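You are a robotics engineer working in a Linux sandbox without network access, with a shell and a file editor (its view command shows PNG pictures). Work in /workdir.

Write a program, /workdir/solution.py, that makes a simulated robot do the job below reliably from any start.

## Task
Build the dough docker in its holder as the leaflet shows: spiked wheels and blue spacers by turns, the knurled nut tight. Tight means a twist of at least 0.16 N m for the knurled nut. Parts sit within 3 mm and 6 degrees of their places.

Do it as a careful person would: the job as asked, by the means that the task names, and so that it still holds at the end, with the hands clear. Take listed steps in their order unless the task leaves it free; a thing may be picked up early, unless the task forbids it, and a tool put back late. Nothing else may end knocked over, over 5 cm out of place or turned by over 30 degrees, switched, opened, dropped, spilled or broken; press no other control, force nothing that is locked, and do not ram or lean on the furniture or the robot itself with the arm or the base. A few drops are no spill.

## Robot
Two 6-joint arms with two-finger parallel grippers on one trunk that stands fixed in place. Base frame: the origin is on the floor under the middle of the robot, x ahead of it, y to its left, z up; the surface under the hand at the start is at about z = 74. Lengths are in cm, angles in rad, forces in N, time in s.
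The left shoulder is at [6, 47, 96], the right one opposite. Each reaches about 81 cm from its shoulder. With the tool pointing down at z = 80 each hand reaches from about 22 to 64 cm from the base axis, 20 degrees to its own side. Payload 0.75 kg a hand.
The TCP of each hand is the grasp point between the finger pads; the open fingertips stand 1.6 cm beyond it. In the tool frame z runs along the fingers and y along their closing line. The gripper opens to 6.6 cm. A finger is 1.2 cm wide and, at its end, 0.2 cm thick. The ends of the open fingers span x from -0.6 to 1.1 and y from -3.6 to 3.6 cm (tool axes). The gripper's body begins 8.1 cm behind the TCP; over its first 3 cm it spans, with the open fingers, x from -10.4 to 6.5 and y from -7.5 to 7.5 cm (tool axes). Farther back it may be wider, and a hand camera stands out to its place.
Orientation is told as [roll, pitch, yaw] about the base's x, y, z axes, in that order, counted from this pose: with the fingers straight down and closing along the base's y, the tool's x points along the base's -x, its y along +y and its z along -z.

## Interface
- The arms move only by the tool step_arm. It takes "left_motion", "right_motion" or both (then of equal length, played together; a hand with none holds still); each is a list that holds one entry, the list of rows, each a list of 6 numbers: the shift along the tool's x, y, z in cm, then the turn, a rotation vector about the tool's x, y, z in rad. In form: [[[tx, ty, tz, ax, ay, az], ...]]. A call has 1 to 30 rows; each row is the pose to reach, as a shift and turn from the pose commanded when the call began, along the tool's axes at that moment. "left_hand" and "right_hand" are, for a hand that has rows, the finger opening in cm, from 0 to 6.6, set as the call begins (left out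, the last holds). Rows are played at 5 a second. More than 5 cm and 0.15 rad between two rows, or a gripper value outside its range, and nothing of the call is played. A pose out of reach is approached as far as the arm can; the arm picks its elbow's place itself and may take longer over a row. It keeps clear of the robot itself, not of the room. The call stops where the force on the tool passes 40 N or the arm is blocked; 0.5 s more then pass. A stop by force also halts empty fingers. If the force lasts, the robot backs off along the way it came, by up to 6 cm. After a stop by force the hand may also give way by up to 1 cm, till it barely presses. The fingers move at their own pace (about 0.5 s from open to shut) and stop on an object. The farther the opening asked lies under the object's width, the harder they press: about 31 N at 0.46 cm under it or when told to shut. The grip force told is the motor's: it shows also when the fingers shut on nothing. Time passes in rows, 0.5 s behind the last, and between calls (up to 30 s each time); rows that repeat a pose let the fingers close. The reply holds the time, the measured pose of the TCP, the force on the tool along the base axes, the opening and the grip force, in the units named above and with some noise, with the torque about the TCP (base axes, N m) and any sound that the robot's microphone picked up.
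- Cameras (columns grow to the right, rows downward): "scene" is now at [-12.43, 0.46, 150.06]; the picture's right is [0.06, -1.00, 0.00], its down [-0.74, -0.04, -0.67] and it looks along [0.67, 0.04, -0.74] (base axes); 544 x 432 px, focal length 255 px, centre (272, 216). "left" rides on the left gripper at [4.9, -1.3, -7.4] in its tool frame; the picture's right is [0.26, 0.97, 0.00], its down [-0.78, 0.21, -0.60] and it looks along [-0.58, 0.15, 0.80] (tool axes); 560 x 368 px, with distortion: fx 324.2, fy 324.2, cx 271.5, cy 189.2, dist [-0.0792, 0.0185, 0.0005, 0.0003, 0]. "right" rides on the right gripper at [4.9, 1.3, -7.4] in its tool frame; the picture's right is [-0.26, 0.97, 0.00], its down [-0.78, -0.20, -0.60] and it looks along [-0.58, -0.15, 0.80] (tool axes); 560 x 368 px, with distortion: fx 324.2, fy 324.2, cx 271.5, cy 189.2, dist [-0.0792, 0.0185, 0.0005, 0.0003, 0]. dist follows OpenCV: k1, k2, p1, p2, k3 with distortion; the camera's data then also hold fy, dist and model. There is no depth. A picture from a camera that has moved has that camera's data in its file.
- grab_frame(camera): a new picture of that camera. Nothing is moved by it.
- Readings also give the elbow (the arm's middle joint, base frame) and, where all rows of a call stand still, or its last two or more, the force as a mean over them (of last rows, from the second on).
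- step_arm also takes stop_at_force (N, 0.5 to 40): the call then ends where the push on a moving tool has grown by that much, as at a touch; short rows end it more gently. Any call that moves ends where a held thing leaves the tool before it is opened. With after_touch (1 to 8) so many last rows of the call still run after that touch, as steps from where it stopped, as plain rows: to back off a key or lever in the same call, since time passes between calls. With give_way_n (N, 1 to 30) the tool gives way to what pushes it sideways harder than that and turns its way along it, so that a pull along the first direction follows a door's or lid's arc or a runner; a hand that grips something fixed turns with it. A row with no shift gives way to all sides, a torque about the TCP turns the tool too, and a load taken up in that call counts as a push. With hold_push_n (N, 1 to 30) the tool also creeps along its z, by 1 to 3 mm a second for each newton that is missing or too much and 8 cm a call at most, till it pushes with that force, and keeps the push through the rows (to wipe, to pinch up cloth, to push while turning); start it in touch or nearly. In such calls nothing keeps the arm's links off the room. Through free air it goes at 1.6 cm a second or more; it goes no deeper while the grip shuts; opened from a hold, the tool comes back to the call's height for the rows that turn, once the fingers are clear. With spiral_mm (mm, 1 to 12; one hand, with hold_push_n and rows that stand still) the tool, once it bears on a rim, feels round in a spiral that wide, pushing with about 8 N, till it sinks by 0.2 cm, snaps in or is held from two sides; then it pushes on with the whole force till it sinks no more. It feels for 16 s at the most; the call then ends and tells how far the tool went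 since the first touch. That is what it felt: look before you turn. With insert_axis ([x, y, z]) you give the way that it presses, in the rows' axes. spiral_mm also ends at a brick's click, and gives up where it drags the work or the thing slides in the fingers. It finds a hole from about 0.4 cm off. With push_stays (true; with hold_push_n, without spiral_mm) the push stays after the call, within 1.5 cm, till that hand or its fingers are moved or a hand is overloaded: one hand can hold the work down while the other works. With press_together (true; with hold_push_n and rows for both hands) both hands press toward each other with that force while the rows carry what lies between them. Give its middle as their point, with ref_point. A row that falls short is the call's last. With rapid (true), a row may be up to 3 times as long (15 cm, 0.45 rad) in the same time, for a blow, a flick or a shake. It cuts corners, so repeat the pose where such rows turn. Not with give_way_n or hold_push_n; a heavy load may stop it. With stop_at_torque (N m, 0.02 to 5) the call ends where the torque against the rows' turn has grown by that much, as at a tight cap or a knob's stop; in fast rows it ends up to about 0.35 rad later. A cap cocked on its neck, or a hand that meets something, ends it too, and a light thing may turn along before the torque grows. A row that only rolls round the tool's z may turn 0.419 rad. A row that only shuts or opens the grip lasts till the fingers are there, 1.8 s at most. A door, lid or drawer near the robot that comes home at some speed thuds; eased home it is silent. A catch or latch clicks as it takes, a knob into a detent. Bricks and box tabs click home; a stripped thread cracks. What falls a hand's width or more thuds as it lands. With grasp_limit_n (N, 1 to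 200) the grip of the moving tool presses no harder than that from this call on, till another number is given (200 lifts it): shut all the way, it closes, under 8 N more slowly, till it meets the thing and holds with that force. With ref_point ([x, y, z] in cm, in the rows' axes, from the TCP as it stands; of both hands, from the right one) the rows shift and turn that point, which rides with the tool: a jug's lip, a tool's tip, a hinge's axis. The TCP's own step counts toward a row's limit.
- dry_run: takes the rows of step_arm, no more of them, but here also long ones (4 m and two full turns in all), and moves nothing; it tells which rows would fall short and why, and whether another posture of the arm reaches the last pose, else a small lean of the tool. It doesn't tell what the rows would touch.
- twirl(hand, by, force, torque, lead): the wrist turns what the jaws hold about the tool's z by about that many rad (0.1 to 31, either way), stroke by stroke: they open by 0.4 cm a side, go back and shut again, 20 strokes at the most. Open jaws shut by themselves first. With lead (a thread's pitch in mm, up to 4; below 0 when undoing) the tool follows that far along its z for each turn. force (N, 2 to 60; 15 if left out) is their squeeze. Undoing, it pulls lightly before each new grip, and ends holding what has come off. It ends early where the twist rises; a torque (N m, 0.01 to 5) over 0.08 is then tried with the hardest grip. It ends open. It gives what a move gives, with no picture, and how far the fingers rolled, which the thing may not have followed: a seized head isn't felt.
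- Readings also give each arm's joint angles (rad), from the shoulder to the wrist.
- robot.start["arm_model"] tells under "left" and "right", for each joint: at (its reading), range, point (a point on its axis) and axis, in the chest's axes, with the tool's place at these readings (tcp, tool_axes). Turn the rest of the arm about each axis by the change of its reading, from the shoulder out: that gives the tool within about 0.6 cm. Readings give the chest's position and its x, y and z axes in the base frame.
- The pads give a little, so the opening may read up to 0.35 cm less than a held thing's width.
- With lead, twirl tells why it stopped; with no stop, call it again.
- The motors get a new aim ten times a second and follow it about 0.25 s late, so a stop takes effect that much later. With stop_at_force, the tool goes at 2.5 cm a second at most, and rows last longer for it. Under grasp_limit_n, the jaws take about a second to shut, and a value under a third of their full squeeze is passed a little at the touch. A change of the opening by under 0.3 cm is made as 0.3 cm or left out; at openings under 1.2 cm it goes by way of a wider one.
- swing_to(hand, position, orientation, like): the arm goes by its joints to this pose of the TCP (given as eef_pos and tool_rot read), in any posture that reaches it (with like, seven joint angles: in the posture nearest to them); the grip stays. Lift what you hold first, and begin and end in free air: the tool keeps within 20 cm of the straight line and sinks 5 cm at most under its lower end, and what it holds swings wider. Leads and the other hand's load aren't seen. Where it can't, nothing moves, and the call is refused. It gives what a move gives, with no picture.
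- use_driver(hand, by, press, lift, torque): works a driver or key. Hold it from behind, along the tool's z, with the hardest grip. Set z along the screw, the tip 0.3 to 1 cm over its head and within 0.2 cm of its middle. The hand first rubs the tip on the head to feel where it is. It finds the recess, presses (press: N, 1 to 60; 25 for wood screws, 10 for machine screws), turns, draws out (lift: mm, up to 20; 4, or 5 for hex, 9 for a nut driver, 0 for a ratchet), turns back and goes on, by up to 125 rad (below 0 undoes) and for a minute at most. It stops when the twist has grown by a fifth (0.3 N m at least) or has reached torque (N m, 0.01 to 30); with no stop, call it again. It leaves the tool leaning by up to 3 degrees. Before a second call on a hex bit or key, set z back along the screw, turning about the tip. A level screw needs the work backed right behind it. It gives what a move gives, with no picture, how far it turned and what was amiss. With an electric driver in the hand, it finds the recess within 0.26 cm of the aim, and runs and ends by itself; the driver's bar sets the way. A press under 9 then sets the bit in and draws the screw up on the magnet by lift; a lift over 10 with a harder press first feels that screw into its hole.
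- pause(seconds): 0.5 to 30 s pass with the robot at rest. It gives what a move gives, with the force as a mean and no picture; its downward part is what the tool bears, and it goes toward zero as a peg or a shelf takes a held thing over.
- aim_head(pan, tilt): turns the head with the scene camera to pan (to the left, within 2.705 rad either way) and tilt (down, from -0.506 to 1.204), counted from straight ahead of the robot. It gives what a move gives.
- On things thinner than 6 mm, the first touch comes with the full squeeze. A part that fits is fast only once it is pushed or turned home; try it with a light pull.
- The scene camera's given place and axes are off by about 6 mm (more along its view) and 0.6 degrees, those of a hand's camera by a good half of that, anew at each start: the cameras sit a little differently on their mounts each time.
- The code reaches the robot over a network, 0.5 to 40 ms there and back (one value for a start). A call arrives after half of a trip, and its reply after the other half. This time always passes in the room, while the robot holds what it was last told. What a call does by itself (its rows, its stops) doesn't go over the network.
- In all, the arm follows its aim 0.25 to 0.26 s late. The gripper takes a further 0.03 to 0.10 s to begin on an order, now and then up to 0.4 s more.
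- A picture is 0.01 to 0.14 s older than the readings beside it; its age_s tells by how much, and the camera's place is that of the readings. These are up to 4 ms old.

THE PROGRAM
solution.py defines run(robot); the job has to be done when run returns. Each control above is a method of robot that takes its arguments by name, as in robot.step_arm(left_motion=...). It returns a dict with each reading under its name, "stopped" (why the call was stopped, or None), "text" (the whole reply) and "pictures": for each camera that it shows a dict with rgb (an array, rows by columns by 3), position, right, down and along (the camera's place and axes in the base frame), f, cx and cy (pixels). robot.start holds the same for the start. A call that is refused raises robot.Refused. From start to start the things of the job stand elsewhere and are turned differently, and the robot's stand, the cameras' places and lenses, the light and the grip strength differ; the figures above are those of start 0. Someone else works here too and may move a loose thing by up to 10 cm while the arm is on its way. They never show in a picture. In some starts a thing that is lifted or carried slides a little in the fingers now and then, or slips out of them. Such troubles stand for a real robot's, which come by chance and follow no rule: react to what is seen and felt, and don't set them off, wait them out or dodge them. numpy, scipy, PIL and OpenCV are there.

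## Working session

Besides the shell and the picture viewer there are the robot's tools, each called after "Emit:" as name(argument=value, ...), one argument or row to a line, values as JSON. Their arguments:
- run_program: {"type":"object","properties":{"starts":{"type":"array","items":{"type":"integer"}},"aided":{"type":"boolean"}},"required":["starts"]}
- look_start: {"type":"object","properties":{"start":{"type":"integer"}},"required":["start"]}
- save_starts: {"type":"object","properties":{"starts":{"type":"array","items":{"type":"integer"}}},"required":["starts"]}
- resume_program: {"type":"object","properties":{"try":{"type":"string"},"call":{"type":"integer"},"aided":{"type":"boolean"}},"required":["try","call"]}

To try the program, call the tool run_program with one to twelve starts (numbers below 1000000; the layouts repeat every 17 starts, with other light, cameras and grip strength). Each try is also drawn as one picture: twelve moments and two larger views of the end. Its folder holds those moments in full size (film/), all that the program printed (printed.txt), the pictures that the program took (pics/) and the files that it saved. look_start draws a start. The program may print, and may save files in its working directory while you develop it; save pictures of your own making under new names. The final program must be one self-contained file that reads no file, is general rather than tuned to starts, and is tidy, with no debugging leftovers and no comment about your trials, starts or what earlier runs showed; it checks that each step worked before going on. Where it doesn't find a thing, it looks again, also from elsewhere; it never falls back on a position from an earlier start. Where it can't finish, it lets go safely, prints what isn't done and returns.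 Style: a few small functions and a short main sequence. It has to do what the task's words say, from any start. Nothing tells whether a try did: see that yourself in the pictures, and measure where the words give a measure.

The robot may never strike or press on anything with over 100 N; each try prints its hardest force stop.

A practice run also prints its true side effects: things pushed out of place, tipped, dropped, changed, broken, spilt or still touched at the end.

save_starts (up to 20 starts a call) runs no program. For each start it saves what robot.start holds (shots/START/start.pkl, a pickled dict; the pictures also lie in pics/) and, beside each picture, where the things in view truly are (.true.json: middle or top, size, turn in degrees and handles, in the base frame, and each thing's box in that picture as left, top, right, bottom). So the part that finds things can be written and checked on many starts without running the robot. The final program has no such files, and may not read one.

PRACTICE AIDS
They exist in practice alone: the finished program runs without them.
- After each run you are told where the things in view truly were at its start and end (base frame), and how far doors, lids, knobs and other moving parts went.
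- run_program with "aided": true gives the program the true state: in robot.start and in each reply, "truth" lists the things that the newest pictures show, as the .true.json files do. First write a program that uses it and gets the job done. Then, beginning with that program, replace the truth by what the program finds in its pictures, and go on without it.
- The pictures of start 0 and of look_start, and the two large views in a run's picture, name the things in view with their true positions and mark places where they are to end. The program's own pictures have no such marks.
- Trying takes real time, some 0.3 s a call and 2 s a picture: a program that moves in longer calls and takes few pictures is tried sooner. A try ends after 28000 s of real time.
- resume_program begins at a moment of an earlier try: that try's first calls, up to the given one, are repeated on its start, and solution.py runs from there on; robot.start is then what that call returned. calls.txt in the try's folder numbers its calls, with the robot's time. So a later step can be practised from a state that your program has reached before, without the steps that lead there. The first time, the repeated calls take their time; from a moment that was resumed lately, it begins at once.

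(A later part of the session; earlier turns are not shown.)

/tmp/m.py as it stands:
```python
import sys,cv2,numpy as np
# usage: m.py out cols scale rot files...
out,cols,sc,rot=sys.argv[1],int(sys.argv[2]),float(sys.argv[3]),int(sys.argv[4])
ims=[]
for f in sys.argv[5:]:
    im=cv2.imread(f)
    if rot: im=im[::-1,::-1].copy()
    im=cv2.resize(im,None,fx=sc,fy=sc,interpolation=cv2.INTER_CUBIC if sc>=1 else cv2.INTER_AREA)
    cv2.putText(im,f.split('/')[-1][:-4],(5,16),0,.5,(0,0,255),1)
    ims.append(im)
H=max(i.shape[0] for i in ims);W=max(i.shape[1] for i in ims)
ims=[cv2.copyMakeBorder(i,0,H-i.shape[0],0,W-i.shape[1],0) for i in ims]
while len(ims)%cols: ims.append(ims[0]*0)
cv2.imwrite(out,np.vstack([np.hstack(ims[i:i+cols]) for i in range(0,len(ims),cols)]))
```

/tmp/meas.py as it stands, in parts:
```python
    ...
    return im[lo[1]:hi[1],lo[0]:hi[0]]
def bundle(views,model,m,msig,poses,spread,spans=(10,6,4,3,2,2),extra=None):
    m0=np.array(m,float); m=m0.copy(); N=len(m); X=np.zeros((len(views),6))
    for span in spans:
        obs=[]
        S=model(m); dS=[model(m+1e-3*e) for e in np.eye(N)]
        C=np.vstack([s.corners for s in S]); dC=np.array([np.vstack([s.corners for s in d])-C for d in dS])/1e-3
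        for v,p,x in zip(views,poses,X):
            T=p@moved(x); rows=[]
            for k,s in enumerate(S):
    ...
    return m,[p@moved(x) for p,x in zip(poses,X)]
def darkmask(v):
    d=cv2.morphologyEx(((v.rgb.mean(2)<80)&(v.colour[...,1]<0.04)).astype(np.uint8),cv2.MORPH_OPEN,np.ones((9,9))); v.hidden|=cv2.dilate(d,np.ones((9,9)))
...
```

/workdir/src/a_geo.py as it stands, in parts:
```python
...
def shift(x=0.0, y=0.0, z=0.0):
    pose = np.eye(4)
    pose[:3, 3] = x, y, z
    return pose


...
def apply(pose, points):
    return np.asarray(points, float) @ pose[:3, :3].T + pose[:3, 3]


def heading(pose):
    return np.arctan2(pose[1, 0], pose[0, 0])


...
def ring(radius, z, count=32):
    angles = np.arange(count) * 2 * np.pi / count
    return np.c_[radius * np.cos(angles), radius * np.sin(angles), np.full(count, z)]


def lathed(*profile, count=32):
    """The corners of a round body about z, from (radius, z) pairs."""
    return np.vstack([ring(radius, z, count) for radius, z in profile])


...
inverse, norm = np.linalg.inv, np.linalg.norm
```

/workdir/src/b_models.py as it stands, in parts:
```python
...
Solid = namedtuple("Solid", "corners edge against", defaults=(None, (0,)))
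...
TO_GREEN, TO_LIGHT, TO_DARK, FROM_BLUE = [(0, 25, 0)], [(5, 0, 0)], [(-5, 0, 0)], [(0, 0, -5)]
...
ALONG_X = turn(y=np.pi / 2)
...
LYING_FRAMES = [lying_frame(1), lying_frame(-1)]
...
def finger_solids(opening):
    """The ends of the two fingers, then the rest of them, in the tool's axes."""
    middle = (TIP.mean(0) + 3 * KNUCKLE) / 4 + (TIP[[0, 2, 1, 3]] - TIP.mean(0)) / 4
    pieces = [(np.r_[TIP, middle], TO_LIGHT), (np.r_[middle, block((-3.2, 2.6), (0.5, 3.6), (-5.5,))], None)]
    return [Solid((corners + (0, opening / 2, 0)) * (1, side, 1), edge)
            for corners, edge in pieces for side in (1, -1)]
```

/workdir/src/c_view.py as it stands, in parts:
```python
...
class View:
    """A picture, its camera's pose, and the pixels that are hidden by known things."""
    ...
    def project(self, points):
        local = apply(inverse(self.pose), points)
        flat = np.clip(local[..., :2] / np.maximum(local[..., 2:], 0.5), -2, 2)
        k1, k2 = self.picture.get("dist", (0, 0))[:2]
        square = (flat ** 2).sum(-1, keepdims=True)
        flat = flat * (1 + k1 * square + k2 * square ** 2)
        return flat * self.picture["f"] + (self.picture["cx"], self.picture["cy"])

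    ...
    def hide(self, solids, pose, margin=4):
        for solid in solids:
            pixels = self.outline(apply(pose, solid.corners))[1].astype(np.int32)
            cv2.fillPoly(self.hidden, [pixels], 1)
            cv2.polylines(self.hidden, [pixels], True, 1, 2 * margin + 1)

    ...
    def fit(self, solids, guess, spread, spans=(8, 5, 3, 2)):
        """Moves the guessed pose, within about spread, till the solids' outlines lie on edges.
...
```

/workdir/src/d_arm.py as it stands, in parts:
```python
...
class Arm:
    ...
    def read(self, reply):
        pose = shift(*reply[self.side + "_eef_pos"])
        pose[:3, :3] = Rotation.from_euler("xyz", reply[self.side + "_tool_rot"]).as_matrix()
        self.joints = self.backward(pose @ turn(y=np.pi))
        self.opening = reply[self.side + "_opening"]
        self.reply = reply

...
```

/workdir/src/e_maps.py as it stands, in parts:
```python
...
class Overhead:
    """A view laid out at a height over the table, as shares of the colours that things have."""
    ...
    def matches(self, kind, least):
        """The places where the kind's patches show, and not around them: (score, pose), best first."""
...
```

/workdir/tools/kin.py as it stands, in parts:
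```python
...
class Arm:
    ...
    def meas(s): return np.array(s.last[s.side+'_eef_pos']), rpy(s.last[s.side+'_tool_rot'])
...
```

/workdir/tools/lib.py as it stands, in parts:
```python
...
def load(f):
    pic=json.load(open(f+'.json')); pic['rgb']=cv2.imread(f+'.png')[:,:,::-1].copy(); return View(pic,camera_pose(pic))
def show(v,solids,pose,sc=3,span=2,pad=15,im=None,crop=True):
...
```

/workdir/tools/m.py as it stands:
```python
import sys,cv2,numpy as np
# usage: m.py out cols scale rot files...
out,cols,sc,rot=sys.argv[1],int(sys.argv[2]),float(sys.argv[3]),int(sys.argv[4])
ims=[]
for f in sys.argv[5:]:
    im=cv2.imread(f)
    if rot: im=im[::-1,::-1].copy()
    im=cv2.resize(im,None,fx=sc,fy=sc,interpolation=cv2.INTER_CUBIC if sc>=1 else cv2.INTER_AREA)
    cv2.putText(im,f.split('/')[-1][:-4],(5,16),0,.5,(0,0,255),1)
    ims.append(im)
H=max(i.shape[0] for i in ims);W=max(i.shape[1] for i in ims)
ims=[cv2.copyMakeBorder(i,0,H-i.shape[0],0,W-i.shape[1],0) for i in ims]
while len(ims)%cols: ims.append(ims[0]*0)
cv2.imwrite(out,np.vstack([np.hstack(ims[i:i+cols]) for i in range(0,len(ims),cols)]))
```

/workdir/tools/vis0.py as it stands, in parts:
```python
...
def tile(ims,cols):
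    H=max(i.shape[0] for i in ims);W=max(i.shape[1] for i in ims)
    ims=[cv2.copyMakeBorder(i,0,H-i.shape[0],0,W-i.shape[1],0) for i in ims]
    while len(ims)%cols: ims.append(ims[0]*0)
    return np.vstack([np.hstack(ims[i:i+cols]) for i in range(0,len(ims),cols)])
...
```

Emit:
run_program(
  starts=[2,5,9],
  aided=true,
)

```text
start 2: the program ran to its end; ended at 112 s after 54 calls; force stops 0; side effects: none; picture: runs/012_start2/film.png
truly, at the start (base frame, cm): docker holder middle [38.0, 1.0, 79.4], turned -90.0 degrees; docker frame middle [38.9, -25.7, 75.3], turned -72.0 degrees; spiked wheel middle [22.1, 18.2, 74.7], turned -170.0 degrees; spiked wheel middle [22.9, 39.4, 74.7], turned 151.0 degrees; spiked wheel middle [35.4, 20.7, 74.7], turned 63.0 degrees; spiked wheel middle [53.1, 35.1, 74.7], turned -101.0 degrees; spiked wheel middle [48.3, 15.5, 74.7], turned -60.0 degrees; leaflet middle [66.0, 4.4, 87.3], turned -98.0 degrees
truly, at the end (base frame, cm): docker holder middle [38.0, 1.0, 79.4], turned -90.0 degrees; docker frame middle [38.9, -25.7, 75.3], turned -72.0 degrees; spiked wheel middle [22.1, 18.2, 74.7], turned -170.0 degrees; wheel spacer middle [28.5, 18.0, 74.5], turned -95.0 degrees; spiked wheel middle [22.9, 39.4, 74.7], turned 151.0 degrees; spiked wheel middle [35.4, 20.7, 74.7], turned 63.0 degrees; leaflet middle [66.0, 4.4, 87.3], turned -98.0 degrees
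[4 5s] mounts [-0.1  -0.01  0.47  0.   -0.    0.  ] [ 0.1  -0.38 -0.1   0.   -0.    0.  ]
[5 5s] True [ 37.61   1.7  -89.96] [('holder', [38.0, 1.0, 79.4], -90.0, 0)]
[7 8s] left True 0.96 [ 39.63   2.17 -87.87] [-0.95  0.5   1.15  0.    1.51 -0.16]
[9 13s] left True 0.99 [ 39.57   2.04 -88.88] [-0.9   0.47  1.18 -0.18  1.24 -2.7 ]
[11 16s] left True 0.98 [ 39.57   1.88 -89.33] [-0.41  0.18  2.04 -1.26  0.91 -1.21]
[11 16s] [-0.08  0.95 -1.04  3.8  -0.9   1.56 -0.11 -0.03  0.47 -0.08 -0.01  0.15]
[14 24s] right True 0.99 [ 38.7    1.13 -90.35] [ 0.83  0.33  1.49  0.14  1.11 -0.53]
[16 29s] right True 0.98 [ 38.93   1.17 -89.81] [ 1.09  0.17  1.76 -0.27  0.65 -2.73]
[18 30s] right True 0.95 [ 38.75   0.97 -89.95] [ 1.06  0.61  0.95 -0.12  1.35 -2.68]
[18 30s] [ 0.01  0.75 -0.47 -2.01 -0.8   4.93  0.08 -0.36 -0.1   0.27  0.09  0.28]
[18 30s] == mark calibrated
[20 33s] frame [38.9, -25.7, 75.3] 0.55
[22 35s] frame [38.9, -25.7, 75.3] 0.37
[24 41s] frame [38.9, -25.7, 75.3] 0.25
[26 44s] frame [38.9, -25.7, 75.3] 0.77
[28 46s] spacer [24.6, -0.4, 74.5] 0.37
[30 51s] spacer [24.6, -0.4, 74.5] 0.15
[32 56s] spacer [24.6, -0.4, 74.5] 0.18
[35 65s] spacer [24.6, -0.4, 74.5] 0.58
[37 70s] nut [18.8, -4.6, 74.7] 0.36
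[39 75s] nut [18.8, -4.6, 74.7] 0.54
[41 82s] nut [18.8, -4.6, 74.7] 0.4
[44 89s] nut [18.8, -4.6, 74.7] 0.43
[47 98s] wheel [35.4, 20.7, 74.7] 0.12
[49 100s] wheel [35.4, 20.7, 74.7] 0.12
[52 109s] wheel [35.4, 20.7, 74.7] 0.48
[54 112s] wheel [35.4, 20.7, 74.7] 0.22
[54 112s] end; real 175 cpu 4

start 5: the program ran to its end; ended at 101 s after 52 calls; force stops 0; side effects: none; picture: runs/012_start5/film.png
truly, at the start (base frame, cm): docker holder middle [46.2, -6.5, 79.4], turned -94.0 degrees; docker frame middle [34.9, -34.2, 75.3], turned -77.0 degrees; spiked wheel middle [28.6, 10.9, 74.7], turned 150.0 degrees; spiked wheel middle [29.4, 25.1, 74.7], turned -179.0 degrees; wheel spacer middle [36.8, 5.7, 74.5], turned -6.0 degrees; spiked wheel middle [39.9, 12.9, 74.7], turned -126.0 degrees; wheel spacer middle [27.8, -10.3, 74.5], turned -98.0 degrees; spiked wheel middle [34.3, 37.4, 74.7], turned 162.0 degrees; wheel spacer middle [37.3, -14.1, 74.5], turned -16.0 degrees; spiked wheel middle [47.4, 23.8, 74.7], turned 103.0 degrees; knurled nut middle [36.4, -1.4, 74.7], turned 136.0 degrees; leaflet middle [66.4, -7.1, 87.3], turned -99.0 degrees
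truly, at the end (base frame, cm): docker holder middle [46.2, -6.5, 79.4], turned -94.0 degrees; docker frame middle [34.9, -34.2, 75.3], turned -77.0 degrees; spiked wheel middle [28.6, 10.9, 74.7], turned 150.0 degrees; wheel spacer middle [21.2, 7.3, 74.5], turned 114.0 degrees; spiked wheel middle [29.4, 25.1, 74.7], turned -179.0 degrees; wheel spacer middle [36.8, 5.7, 74.5], turned -6.0 degrees; spiked wheel middle [39.9, 12.9, 74.7], turned -126.0 degrees; wheel spacer middle [27.8, -10.3, 74.5], turned -98.0 degrees; spiked wheel middle [34.3, 37.4, 74.7], turned 162.0 degrees; wheel spacer middle [37.3, -14.1, 74.5], turned -16.0 degrees; leaflet middle [66.4, -7.1, 87.3], turned -99.0 degrees
[4 5s] mounts [-0.1   0.08 -0.35  0.    0.    0.  ] [-0.02  0.11 -0.01  0.    0.   -0.  ]
[5 5s] True [ 46.95  -5.62 -94.11] [('holder', [46.2, -6.5, 79.4], -94.0, 0)]
[7 9s] left True 0.92 [ 43.86  -7.81 -94.37] [-0.94  0.54  1.16  0.04  1.2  -0.17]
[9 14s] left True 0.98 [ 44.14  -7.61 -93.82] [-0.85  0.46  1.35 -0.27  0.76 -2.48]
[12 24s] left True 0.93 [ 44.04  -7.47 -94.07] [-1.16  0.54  1.21  0.5   0.89  2.37]
[12 24s] [ 0.17 -0.12 -0.19 -4.16  3.48 -1.92 -0.09  0.09 -0.34  0.07 -0.06  0.11]
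[15 32s] right True 0.94 [ 45.96  -6.14 -92.04] [0.83 0.47 1.17 0.   1.5  0.31]
[17 36s] right True 0.97 [ 45.95  -6.13 -92.08] [0.73 0.53 1.08 0.17 1.29 2.55]
[19 39s] right True 0.96 [ 46.19  -5.71 -92.17] [0.35 0.13 2.13 1.3  0.74 1.23]
[19 39s] [ 0.48  0.43 -0.68  0.22 -0.39 -0.47 -0.01  0.11 -0.03 -0.02 -0.04 -0.06]
[19 39s] == mark calibrated
[21 42s] frame [34.9, -34.2, 75.3] 0.16
[23 45s] frame [34.9, -34.2, 75.3] 0.41
[25 51s] frame [34.9, -34.2, 75.3] 0.32
[27 54s] frame [34.9, -34.2, 75.3] 0.77
[29 57s] spacer [27.8, -10.3, 74.5] 0.38
[31 62s] spacer [27.8, -10.3, 74.5] 0.3
[33 65s] spacer [27.8, -10.3, 74.5] 0.42
[35 68s] spacer [27.8, -10.3, 74.5] 0.28
[37 70s] nut [36.4, -1.4, 74.7] 0.42
[39 74s] nut [36.4, -1.4, 74.7] 0.42
[41 79s] nut [36.4, -1.4, 74.7] 0.23
[43 83s] nut [36.4, -1.4, 74.7] 0.19
[46 90s] wheel [28.6, 10.9, 74.7] 0.12
[48 93s] wheel [28.6, 10.9, 74.7] 0.15
[50 96s] wheel [28.6, 10.9, 74.7] 0.1
[52 101s] wheel [28.6, 10.9, 74.7] 0.36
[52 101s] end; real 162 cpu 4

start 9: the program ran to its end; ended at 111 s after 55 calls; force stops 0; side effects: none; picture: runs/012_start9/film.png
truly, at the start (base frame, cm): docker holder middle [51.4, 3.2, 79.4], turned -2.0 degrees; docker frame middle [55.9, -19.3, 75.3], turned -89.0 degrees; spiked wheel middle [32.2, 20.4, 74.7], turned 97.0 degrees; wheel spacer middle [27.9, 0.5, 74.5], turned -89.0 degrees; spiked wheel middle [35.1, 34.5, 74.7], turned 156.0 degrees; wheel spacer middle [30.4, 8.5, 74.5], turned -74.0 degrees; spiked wheel middle [44.5, 16.0, 74.7], turned -104.0 degrees; wheel spacer middle [34.1, 0.1, 74.5], turned -3.0 degrees; spiked wheel middle [53.2, 27.4, 74.7], turned 12.0 degrees; wheel spacer middle [44.5, -7.2, 74.5], turned -81.0 degrees; spiked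 wheel middle [53.8, 14.8, 74.7], turned 61.0 degrees; knurled nut middle [41.2, -16.8, 74.7], turned 7.0 degrees
truly, at the end (base frame, cm): docker holder middle [51.4, 3.2, 79.4], turned -2.0 degrees; docker frame middle [55.9, -19.3, 75.3], turned -89.0 degrees; spiked wheel middle [32.2, 20.4, 74.7], turned 97.0 degrees; wheel spacer middle [27.9, 0.5, 74.5], turned -89.0 degrees; spiked wheel middle [35.1, 34.5, 74.7], turned 156.0 degrees; wheel spacer middle [30.4, 8.5, 74.5], turned -74.0 degrees; wheel spacer middle [34.1, 0.1, 74.5], turned -3.0 degrees; wheel spacer middle [44.5, -7.2, 74.5], turned -81.0 degrees; knurled nut middle [41.2, -16.8, 74.7], turned 7.0 degrees
[4 5s] mounts [-0.25  0.14 -0.11  0.    0.   -0.  ] [-0.17  0.1   0.49  0.   -0.    0.  ]
[5 5s] True [51.93  3.75 -1.08] [('holder', [51.4, 3.2, 79.4], -2.0, 0)]
[7 8s] left True 0.88 [52.56  3.67  0.77] [-0.72  0.4   1.4  -0.02  1.11  0.07]
[9 13s] left True 0.99 [52.25  3.07 -1.61] [-0.97  0.47  1.33  0.47  0.95  2.21]
[12 23s] left True 0.99 [52.16  3.17 -1.5 ] [-0.56  0.43  1.38 -0.51  0.97 -2.21]
[12 23s] [ 0.02  0.05  0.06  0.2  -2.07  2.9  -0.27  0.12 -0.11 -0.14  0.15 -0.02]
[15 33s] right True 0.95 [51.51  2.36 -2.27] [ 1.24  0.51  1.54 -1.08  0.81 -1.49]
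[17 35s] right True 0.99 [52.54  3.2  -0.47] [ 0.96  0.52  1.28 -0.37  0.8  -2.49]
[20 44s] right False 0.54 [52.54  3.2  -0.47] [0.43 0.6  1.38 0.98 1.02 1.54]
[22 46s] right True 0.9 [52.37  2.97 -0.65] [0.78 0.5  1.3  0.2  0.8  2.79]
[22 46s] [-1.1  -0.81  0.29  1.1  -0.56 -2.8  -0.22  0.07  0.47 -0.16  0.29  0.25]
[22 46s] == mark calibrated
[24 49s] frame [55.9, -19.3, 75.3] 0.81
[26 53s] frame [55.9, -19.3, 75.3] 0.44
[28 58s] frame [55.9, -19.3, 75.3] 0.2
[30 62s] frame [55.9, -19.3, 75.3] 0.62
[32 67s] spacer [27.9, 0.5, 74.5] 0.75
[34 71s] spacer [27.9, 0.5, 74.5] 0.71
[36 76s] spacer [27.9, 0.5, 74.5] 0.15
[38 79s] spacer [27.9, 0.5, 74.5] 0.22
[40 82s] nut [41.2, -16.8, 74.7] 0.41
[42 84s] nut [41.2, -16.8, 74.7] 0.24
[44 90s] nut [41.2, -16.8, 74.7] 0.44
[46 93s] nut [41.2, -16.8, 74.7] 0.41
[49 98s] wheel [32.2, 20.4, 74.7] 0.4
[51 102s] wheel [32.2, 20.4, 74.7] 0.4
[53 105s] wheel [32.2, 20.4, 74.7] 0.08
[55 111s] wheel [32.2, 20.4, 74.7] 0.19
[55 111s] end; real 177 cpu 4
```

```bash
cd /workdir; cat >> tools/lib.py <<'E'
import zlib,os
def log(run): return pickle.load(open(f'/workdir/runs/{run}/log.pkl','rb'))
def looks(run):
    out={}
    for e in log(run):
        if e[0]=='look':
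            _,n,side,joints,opening,pose,tcp,pic,truth=e
            f=f'/workdir/runs/{run}/pics/{n:03d}_{side}.png'
            if not os.path.exists(f): f=sorted(glob.glob(f'/workdir/runs/{run}/pics/*_{side}.png'))[sum(v.side==side for v in out.values())]
            v=View(dict(pic,rgb=cv2.imread(f)[:,:,::-1].copy()),pose); v.hide(finger_solids(opening),tcp)
            v.side,v.joints,v.tcp,v.truth,v.opening,v.n=side,joints,tcp,truth,opening,n; out[n]=v
    return out
def label(im,s): 
    im=np.ascontiguousarray(im); cv2.putText(im,str(s),(3,13),0,.45,(0,0,0),3); cv2.putText(im,str(s),(3,13),0,.45,(255,255,255),1); return im
E
ls runs/012_start5/pics | grep png | tr '\n' ' '; python3 tools/m.py v/a.png 4 0.8 1 $(ls runs/012_start5/pics/0{21,23,25,27,29,31,33,35,37,39,41,43,46,48,50,52}_*.png)
```

```text
000_left.png 000_right.png 000_scene.png 002_left.png 005_right.png 006_scene.png 008_left.png 011_left.png 015_left.png 019_right.png 022_right.png 024_right.png 027_right.png 029_right.png 032_right.png 034_right.png 037_right.png 039_right.png 042_right.png 044_right.png 047_right.png 049_right.png 052_right.png 054_right.png 058_left.png 061_left.png 063_left.png 066_left.png ls: cannot access 'runs/012_start5/pics/021_*.png': No such file or directory
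ls: cannot access 'runs/012_start5/pics/023_*.png': No such file or directory
ls: cannot access 'runs/012_start5/pics/025_*.png': No such file or directory
ls: cannot access 'runs/012_start5/pics/031_*.png': No such file or directory
ls: cannot access 'runs/012_start5/pics/033_*.png': No such file or directory
ls: cannot access 'runs/012_start5/pics/035_*.png': No such file or directory
ls: cannot access 'runs/012_start5/pics/041_*.png': No such file or directory
ls: cannot access 'runs/012_start5/pics/043_*.png': No such file or directory
ls: cannot access 'runs/012_start5/pics/046_*.png': No such file or directory
ls: cannot access 'runs/012_start5/pics/048_*.png': No such file or directory
ls: cannot access 'runs/012_start5/pics/050_*.png': No such file or directory
```

View /workdir/v/a.png

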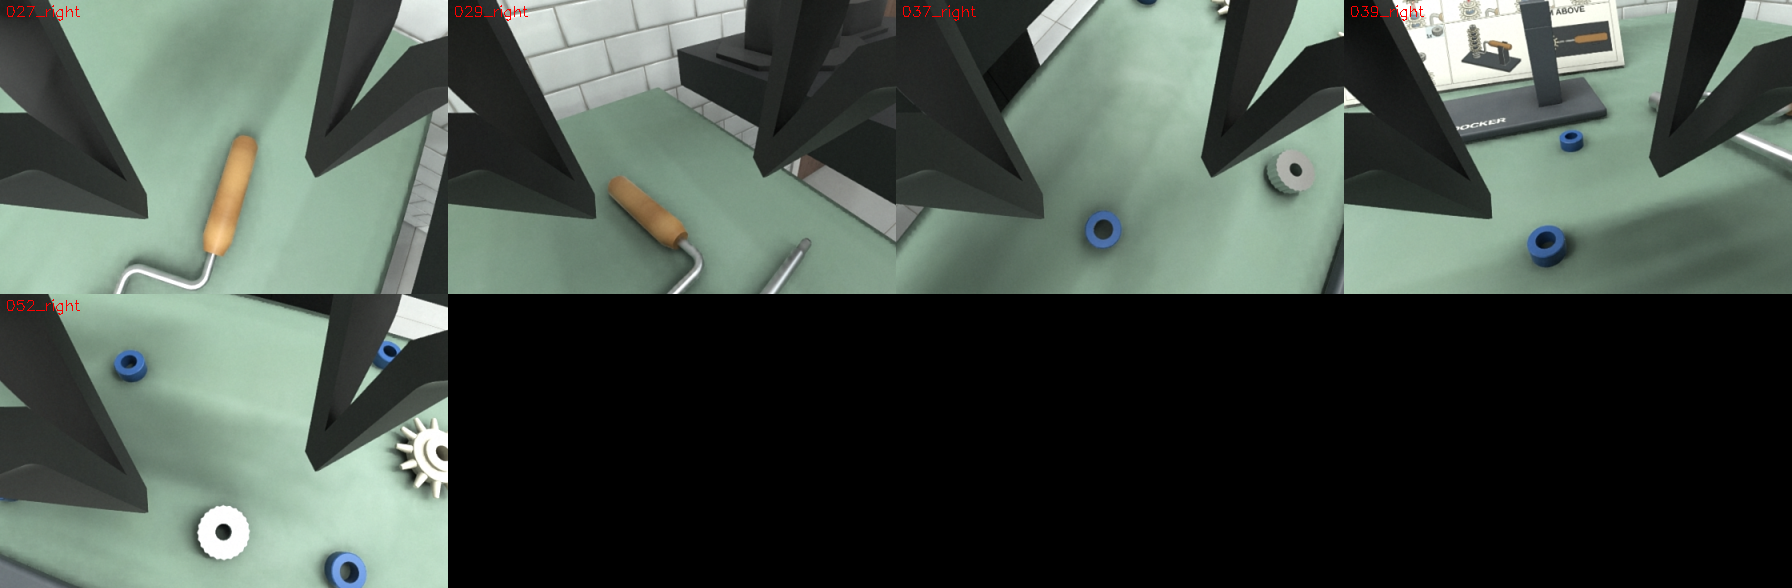

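```bash
cd /workdir; head -16 runs/012_start5/calls.txt | tr '\n' ';'; wc -l runs/012_start5/calls.txt; python3 - <<'E'
exec(open('/workdir/tools/lib.py').read())
L=log('012_start5')
for e in [e for e in L if e[0]=='call'][:14]: print(e[1],e[2],len(list(e[3].values())[0][0]),e[4].get('clock'))
print([e for e in L if e[0]=='call'][7][4]['text'])
print([e for e in L if e[0]=='call'][8][4]['text'])
E
```

```text
1 2.3 s step_arm;2 2.4 s grab_frame;3 5.3 s step_arm;4 5.3 s grab_frame;5 5.7 s grab_frame;6 8.9 s step_arm;7 8.9 s grab_frame;8 13.8 s step_arm;9 13.8 s grab_frame;10 20.6 s step_arm;11 23.8 s step_arm;12 23.8 s grab_frame;13 29.6 s step_arm;14 31.9 s step_arm;15 31.9 s grab_frame;16 36.5 s step_arm;52 runs/012_start5/calls.txt
1 step_arm 9 2.3
2 grab_frame 1 None
3 step_arm 10 5.3
4 grab_frame 1 None
5 grab_frame 1 None
6 step_arm 12 8.9
7 grab_frame 1 None
8 step_arm 20 13.8
9 grab_frame 1 None
10 step_arm 30 20.6
11 step_arm 13 23.8
12 grab_frame 1 None
13 step_arm 25 29.6
14 step_arm 9 31.9
clock: 13.8
left_eef_pos: [42.08, 0.42, 96.96]
left_tool_rot: [-0.142, 0.602, 1.726]
left_contact_force: [3.2, -3.5, -0.5]
left_torque: [0.05, -0.01, -0.02]
left_opening: 6.6
left_gripper_force: 0.1
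left_joint angles: [0.85, 0.459, 0.0, 1.347, 0.267, 0.759, 2.478]
left_elbow: [18.29, 33.01, 120.3]
right_eef_pos: [33.87, -42.01, 100.84]
right_tool_rot: [0.018, -0.002, 0.501]
right_contact_force: [1.9, 0.4, -0.1]
right_torque: [-0.03, 0.04, -0.03]
right_opening: 6.6
right_gripper_force: 0.1
right_joint angles: [0.164, -0.23, 0.0, 1.995, 0.017, 1.382, -0.339]
right_elbow: [4.99, -47.2, 126.6]
left joints allow a turn about the tool's z of: [5.411, -0.524]
chest position: [-0.01, 0.0, 95.99]
chest axes: [[1.0, 0.0, 0.0], [0.0, 1.0, 0.0], [0.0, 0.0, 1.0]]
head pan, tilt: [-0.047, 0.974]
taken
```

```bash
cd /workdir; python3 - <<'E'
s=open('/workdir/tools/lib.py').read()
a=s.index("def looks(run)"); b=s.index("def label")
s=s[:a]+'''def looks(run,only=None):
    out={}; L=[e for e in log(run) if e[0]=='look']
    for side in ('left','right'):
        E=[e for e in L if e[2]==side]; F=sorted(glob.glob(f'/workdir/runs/{run}/pics/*_{side}.png'),key=lambda f:int(f.split('/')[-1].split('_')[0]))
        for e,f in zip(E,F[len(F)-len(E):]):
            _,n,side,joints,opening,pose,tcp,pic,truth=e
            if only is not None and n not in only: continue
            v=View(dict(pic,rgb=cv2.imread(f)[:,:,::-1].copy()),pose); v.hide(finger_solids(opening),tcp)
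            v.side,v.joints,v.tcp,v.truth,v.opening,v.n,v.file=side,joints,tcp,truth,opening,n,f; out[n]=v
    return dict(sorted(out.items()))
'''+s[b:]
m=open('/tmp/meas.py').read()
s+=m[m.index('def bundle'):m.index('def darkmask')]
open('/workdir/tools/lib.py','w').write(s)
E
cat > /tmp/f2.py <<'E'
exec(open('/workdir/tools/lib.py').read())
def model(m):
    rs0,rs,zs0,zc0,zc1,rc,ra,zt,rt,rw,z1,xw,z2,h0,h1,h2,rh0,rh1,L,rh,hend=m
    hx=shift(z=z2)@ALONG_X
    return [Solid(lathed((rs0,0),(rs,zs0),(rs,zc0)),TO_GREEN),Solid(lathed((ra,zc1),(ra,zt)),TO_GREEN),Solid(lathed((rt,zt),(rt,L)),TO_GREEN),
      Solid(apply(shift(z=z1)@ALONG_X,lathed((rw,rc),(rw,xw-.9))),TO_GREEN),Solid(apply(shift(x=xw),lathed((rw,z1+.9),(rw,z2-.9))),TO_GREEN),
      Solid(apply(hx,lathed((rw,xw+.9),(rw,h0))),TO_GREEN),
      Solid(np.vstack([apply(shift(z=z1)@ALONG_X,ring(rw,xw-.9)),apply(shift(x=xw),ring(rw,z1+.9)),[[xw+.2,0,z1-.2]]])),
      Solid(np.vstack([apply(hx,ring(rw,xw+.9)),apply(shift(x=xw),ring(rw,z2-.9)),[[xw-.2,0,z2+.2]]])),
      Solid(lathed((rc,zc0),(rc,zc1)),TO_GREEN),
      Solid(apply(hx,lathed((rh0,h0),(rh,h1),(rh,h2),(rh1,hend))),TO_GREEN)]
V=[];P=[];ims=[]
for run,ns in (('012_start2',(20,22,24,26)),('012_start5',(21,23,25,27)),('012_start9',(24,26,28,30))):
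    for n,v in looks(run,ns).items():
        o=Overhead(v,1.2); t=time.time()
        M=[(sc,p,k) for k in LYING_FRAMES for sc,p in o.matches(k,0.15)[:1]]; t=time.time()-t
        tr=[x for x in v.truth if 'frame' in x['name']][0]
        M.sort(key=lambda m:-m[0]); sc,p,k=M[0]
        f=v.fit(k.solids,p,[1,1,.3,.03,.03,.2],(14,10,7,5,3,2))
        T=f.pose@k.lying
        print(run,n,[round(float(m[0]),2) for m in M],round(f.support,2),apply(T,[9.05,0,8]),tr['centre'],round(np.degrees(heading(T)),1),tr['yaw'],round(t,2))
        V.append(v);P.append(T); ims.append(label(show(v,k.solids,f.pose,1,crop=False),n))
cv2.imwrite('/workdir/v/a.png',tile(ims,3))
E
python3 /tmp/f2.py
```

```text
012_start2 20 [0.57, 0.45] 0.77 [ 39.184 -26.344  75.624] [38.9, -25.7, 75.3] -73.3 -72.0 0.54
012_start2 22 [0.67, 0.54] 0.66 [ 39.72  -26.854  75.704] [38.9, -25.7, 75.3] -72.1 -72.0 0.53
012_start2 24 [0.6, 0.47] 0.64 [ 39.222 -26.78   75.058] [38.9, -25.7, 75.3] -73.6 -72.0 0.53
012_start2 26 [0.58, 0.47] 0.72 [ 38.878 -25.956  75.247] [38.9, -25.7, 75.3] -71.1 -72.0 0.53
012_start5 21 [0.5, 0.45] 0.75 [ 34.713 -34.261  75.008] [34.9, -34.2, 75.3] -76.3 -77.0 0.53
012_start5 23 [0.54, 0.52] 0.78 [ 34.436 -34.051  75.116] [34.9, -34.2, 75.3] -76.6 -77.0 0.54
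012_start5 25 [0.57, 0.46] 0.75 [ 34.609 -33.99   75.771] [34.9, -34.2, 75.3] -76.6 -77.0 0.53
012_start5 27 [0.6, 0.47] 0.7 [ 34.861 -34.358  75.453] [34.9, -34.2, 75.3] -77.9 -77.0 0.52
012_start9 24 [0.56, 0.51] 0.7 [ 56.135 -20.258  75.62 ] [55.9, -19.3, 75.3] -88.4 -89.0 0.53
012_start9 26 [0.62, 0.5] 0.64 [ 56.111 -19.604  75.892] [55.9, -19.3, 75.3] -89.0 -89.0 0.53
012_start9 28 [0.73, 0.61] 0.64 [ 55.96  -20.121  75.9  ] [55.9, -19.3, 75.3] -87.5 -89.0 0.53
012_start9 30 [0.62, 0.51] 0.54 [ 55.931 -20.246  76.047] [55.9, -19.3, 75.3] -88.9 -89.0 0.53
```

View /workdir/v/a.png

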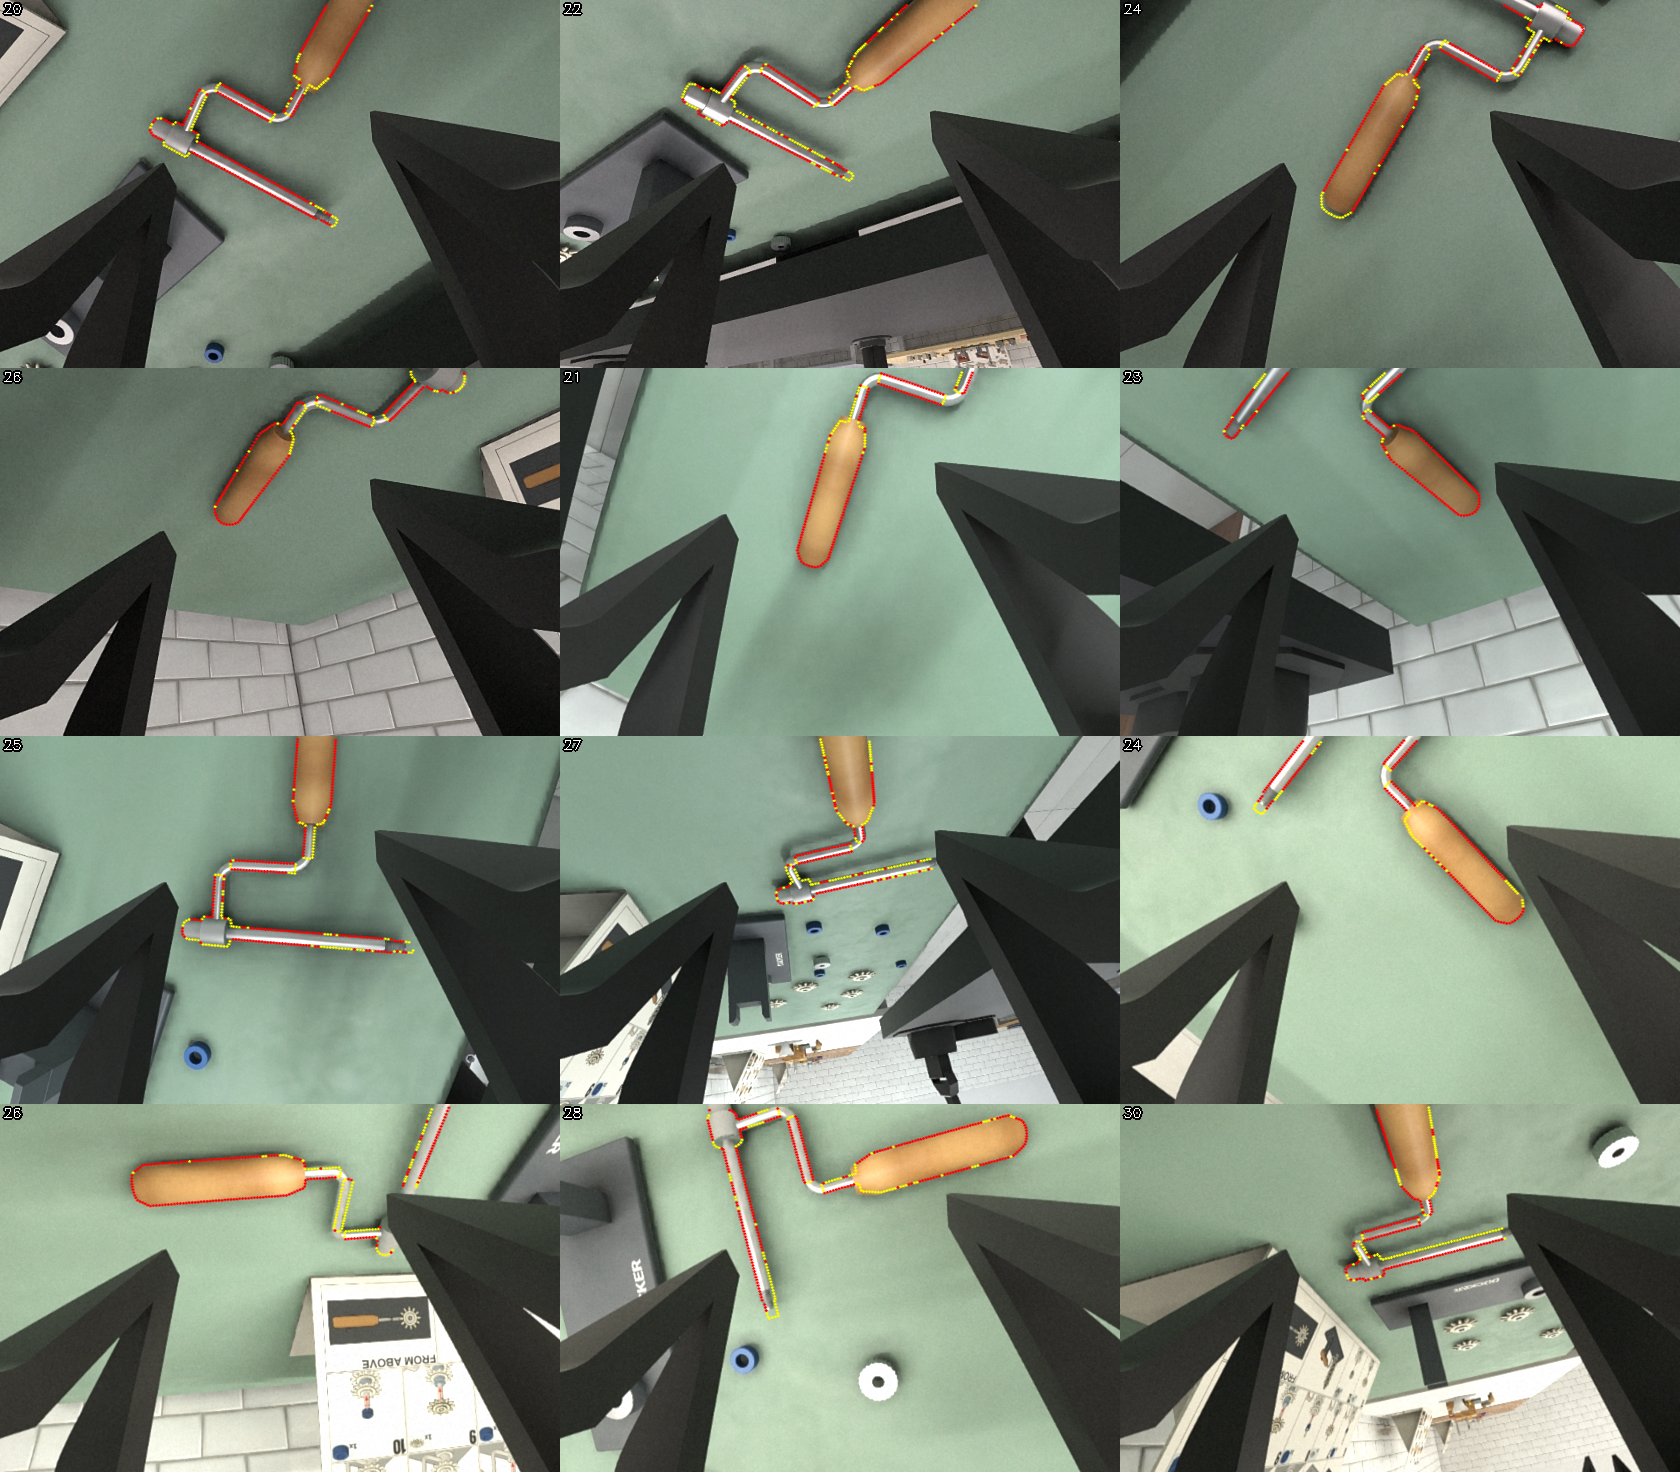

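```bash
cd /workdir; cat >> /tmp/f2.py <<'E'
m=[.55,.72,.3,1.4,3.2,1.0,.45,14.8,.36,.32,2.3,4.8,8.4,8.1,9.3,18.4,.9,.9,16,1.3,19.1]
sig=np.full(len(m),.3); sig[18]=.01
m,P=bundle(V,model,m,sig,P,[1,1,1,.05,.05,.05],(6,4,3,3,2,2))
print(dict(zip('rs0,rs,zs0,zc0,zc1,rc,ra,zt,rt,rw,z1,xw,z2,h0,h1,h2,rh0,rh1,L,rh,hend'.split(','),np.round(m,2).tolist())))
for p in P: print(p[2], apply(p,[9.05,0,8]))
cv2.imwrite('/workdir/v/a.png',tile([show(V[k],model(m),P[k],3) for k in (0,2,6,10)],2))
E
python3 /tmp/f2.py | tail -21
```

```text
012_start9 30 [0.62, 0.51] 0.54 [ 55.931 -20.246  76.047] [55.9, -19.3, 75.3] -88.9 -89.0 0.52
6 0.36 [ 0.706  0.687  0.24   1.361  3.137  0.939  0.381 14.875  0.38   0.29   2.197  4.912  8.645  7.879  9.203 18.314  0.874  0.897 15.999  1.301 18.937]
4 0.33 [ 0.691  0.683  0.3    1.359  3.186  0.905  0.378 14.718  0.373  0.291  2.216  4.911  8.672  7.877  9.122 18.261  0.87   0.891 15.999  1.295 18.869]
3 0.3 [ 0.677  0.666  0.3    1.356  3.202  0.87   0.378 14.797  0.365  0.293  2.221  4.905  8.668  7.857  9.083 18.215  0.858  0.88  16.     1.291 18.823]
3 0.29 [ 0.661  0.673  0.3    1.344  3.211  0.867  0.377 14.692  0.364  0.293  2.224  4.901  8.662  7.854  9.075 18.188  0.866  0.874 16.     1.29  18.802]
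2 0.26 [ 0.651  0.673  0.312  1.339  3.217  0.864  0.379 14.646  0.368  0.295  2.241  4.909  8.676  7.857  9.075 18.185  0.864  0.869 16.     1.289 18.8  ]
2 0.26 [ 0.644  0.673  0.306  1.333  3.208  0.863  0.382 14.752  0.37   0.294  2.238  4.905  8.657  7.848  9.073 18.161  0.866  0.863 16.     1.287 18.774]
sd [0.014 0.009 0.145 0.022 0.02  0.009 0.002 0.108 0.007 0.002 0.013 0.016 0.029 0.026 0.037 0.06  0.009 0.019 0.005 0.004 0.06 ]
{'rs0': 0.64, 'rs': 0.67, 'zs0': 0.31, 'zc0': 1.33, 'zc1': 3.21, 'rc': 0.86, 'ra': 0.38, 'zt': 14.75, 'rt': 0.37, 'rw': 0.29, 'z1': 2.24, 'xw': 4.9, 'z2': 8.66, 'h0': 7.85, 'h1': 9.07, 'h2': 18.16, 'rh0': 0.87, 'rh1': 0.86, 'L': 16.0, 'rh': 1.29, 'hend': 18.77}
[-0.013  1.     0.026 75.172] [ 39.338 -26.165  75.264]
[-0.01   1.     0.013 75.068] [ 39.424 -26.5    75.087]
[-0.011  1.     0.022 74.908] [ 39.378 -26.597  74.984]
[-0.001  0.999  0.036 74.889] [ 39.222 -25.984  75.168]
[ 0.017  1.     0.018 74.939] [ 34.899 -34.151  75.243]
[-0.     1.    -0.026 75.385] [ 34.709 -34.041  75.175]
[-0.031  0.999  0.02  75.469] [ 34.847 -33.916  75.352]
[-0.018  1.    -0.002 75.335] [ 34.964 -33.916  75.157]
[ 0.01   0.999  0.035 75.683] [ 56.374 -20.203  76.054]
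[-0.006  1.    -0.01  76.323] [ 56.122 -19.884  76.183]
[ 0.004  1.     0.029 75.865] [ 56.093 -20.013  76.131]
[-0.019  1.    -0.011 76.322] [ 56.122 -20.333  76.064]
```

View /workdir/v/a.png

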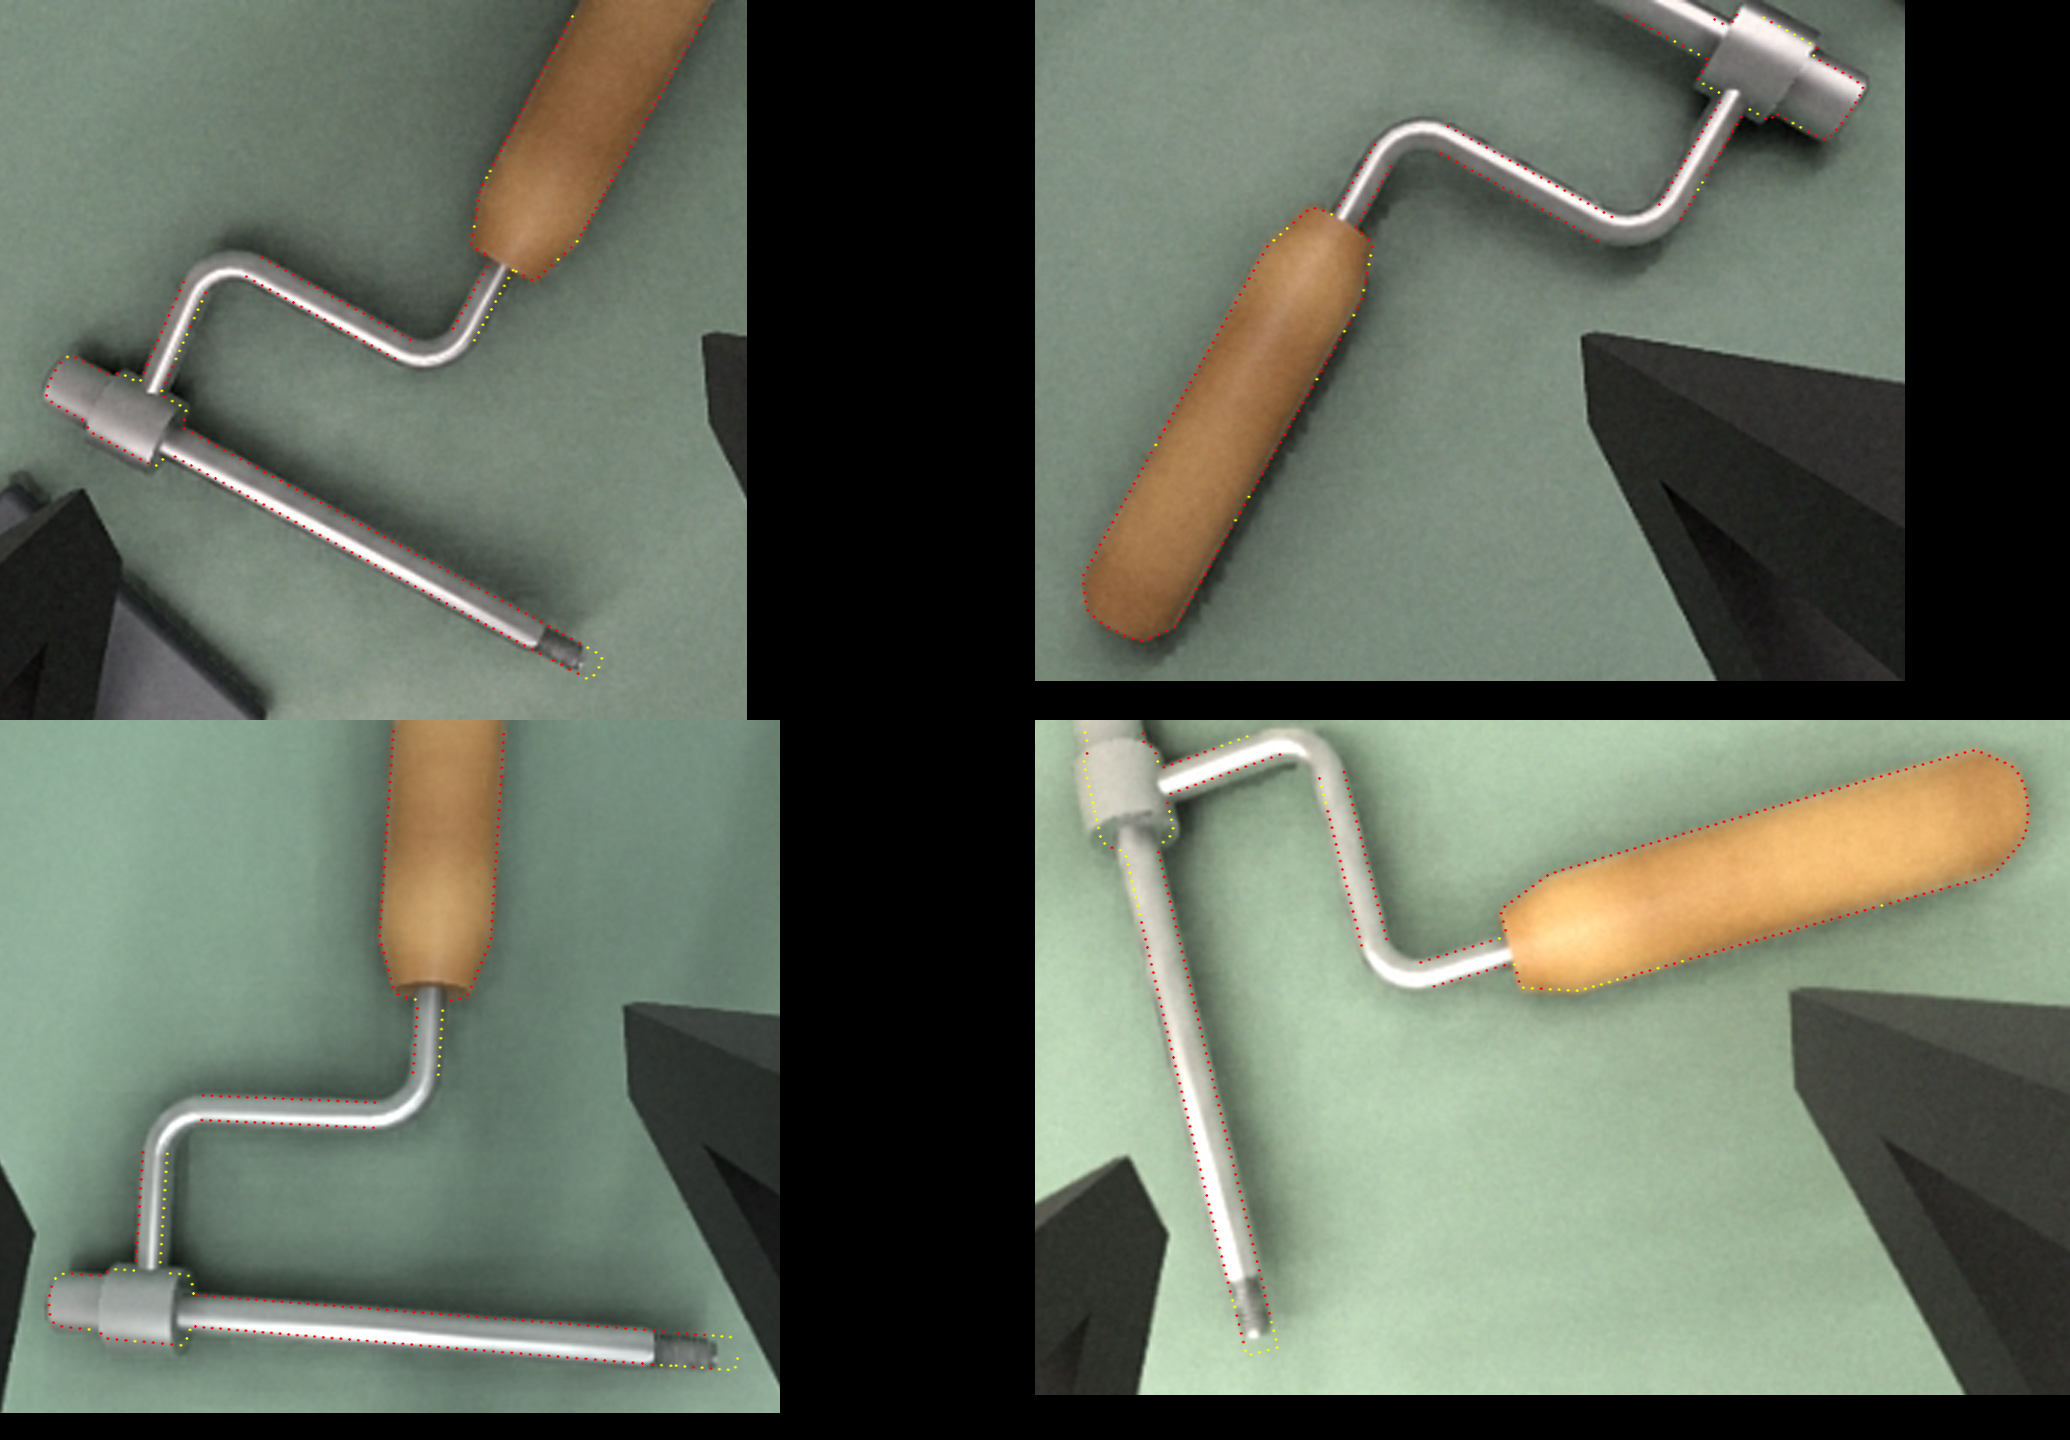

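```bash
cd /workdir; cat > /tmp/f3.py <<'E'
exec(open('/workdir/tools/lib.py').read())
ims=[]
for run,ns in (('012_start2',(47,49,52,54,28,30,37,41)),('012_start5',(46,48,50,52,29,33,37,39,41)),('012_start9',(49,53,34,36,40,42,44))):
    for k,(n,v) in enumerate(looks(run,ns).items()):
        c=v.pose[:3,3]; T=[t for t in v.truth if t['size'][0]<6]
        t=min(T,key=lambda t:norm(v.project(np.array(t['centre']))-(255,90)))
        u=v.project(np.array(t['centre'])); r=int(t['size'][0]*.5*324/norm(t['centre']-c)*1.1+16)
        im=cv2.getRectSubPix(v.picture['rgb'][:,:,::-1].copy(),(2*r,2*r),tuple(map(float,u)))
        ims.append(label(cv2.resize(im,(320,320),interpolation=cv2.INTER_CUBIC),f'{run[-1]} {n}'))
cv2.imwrite('/workdir/v/a.png',tile(ims,6))
E
python3 /tmp/f3.py
```

```text
(no output)
```

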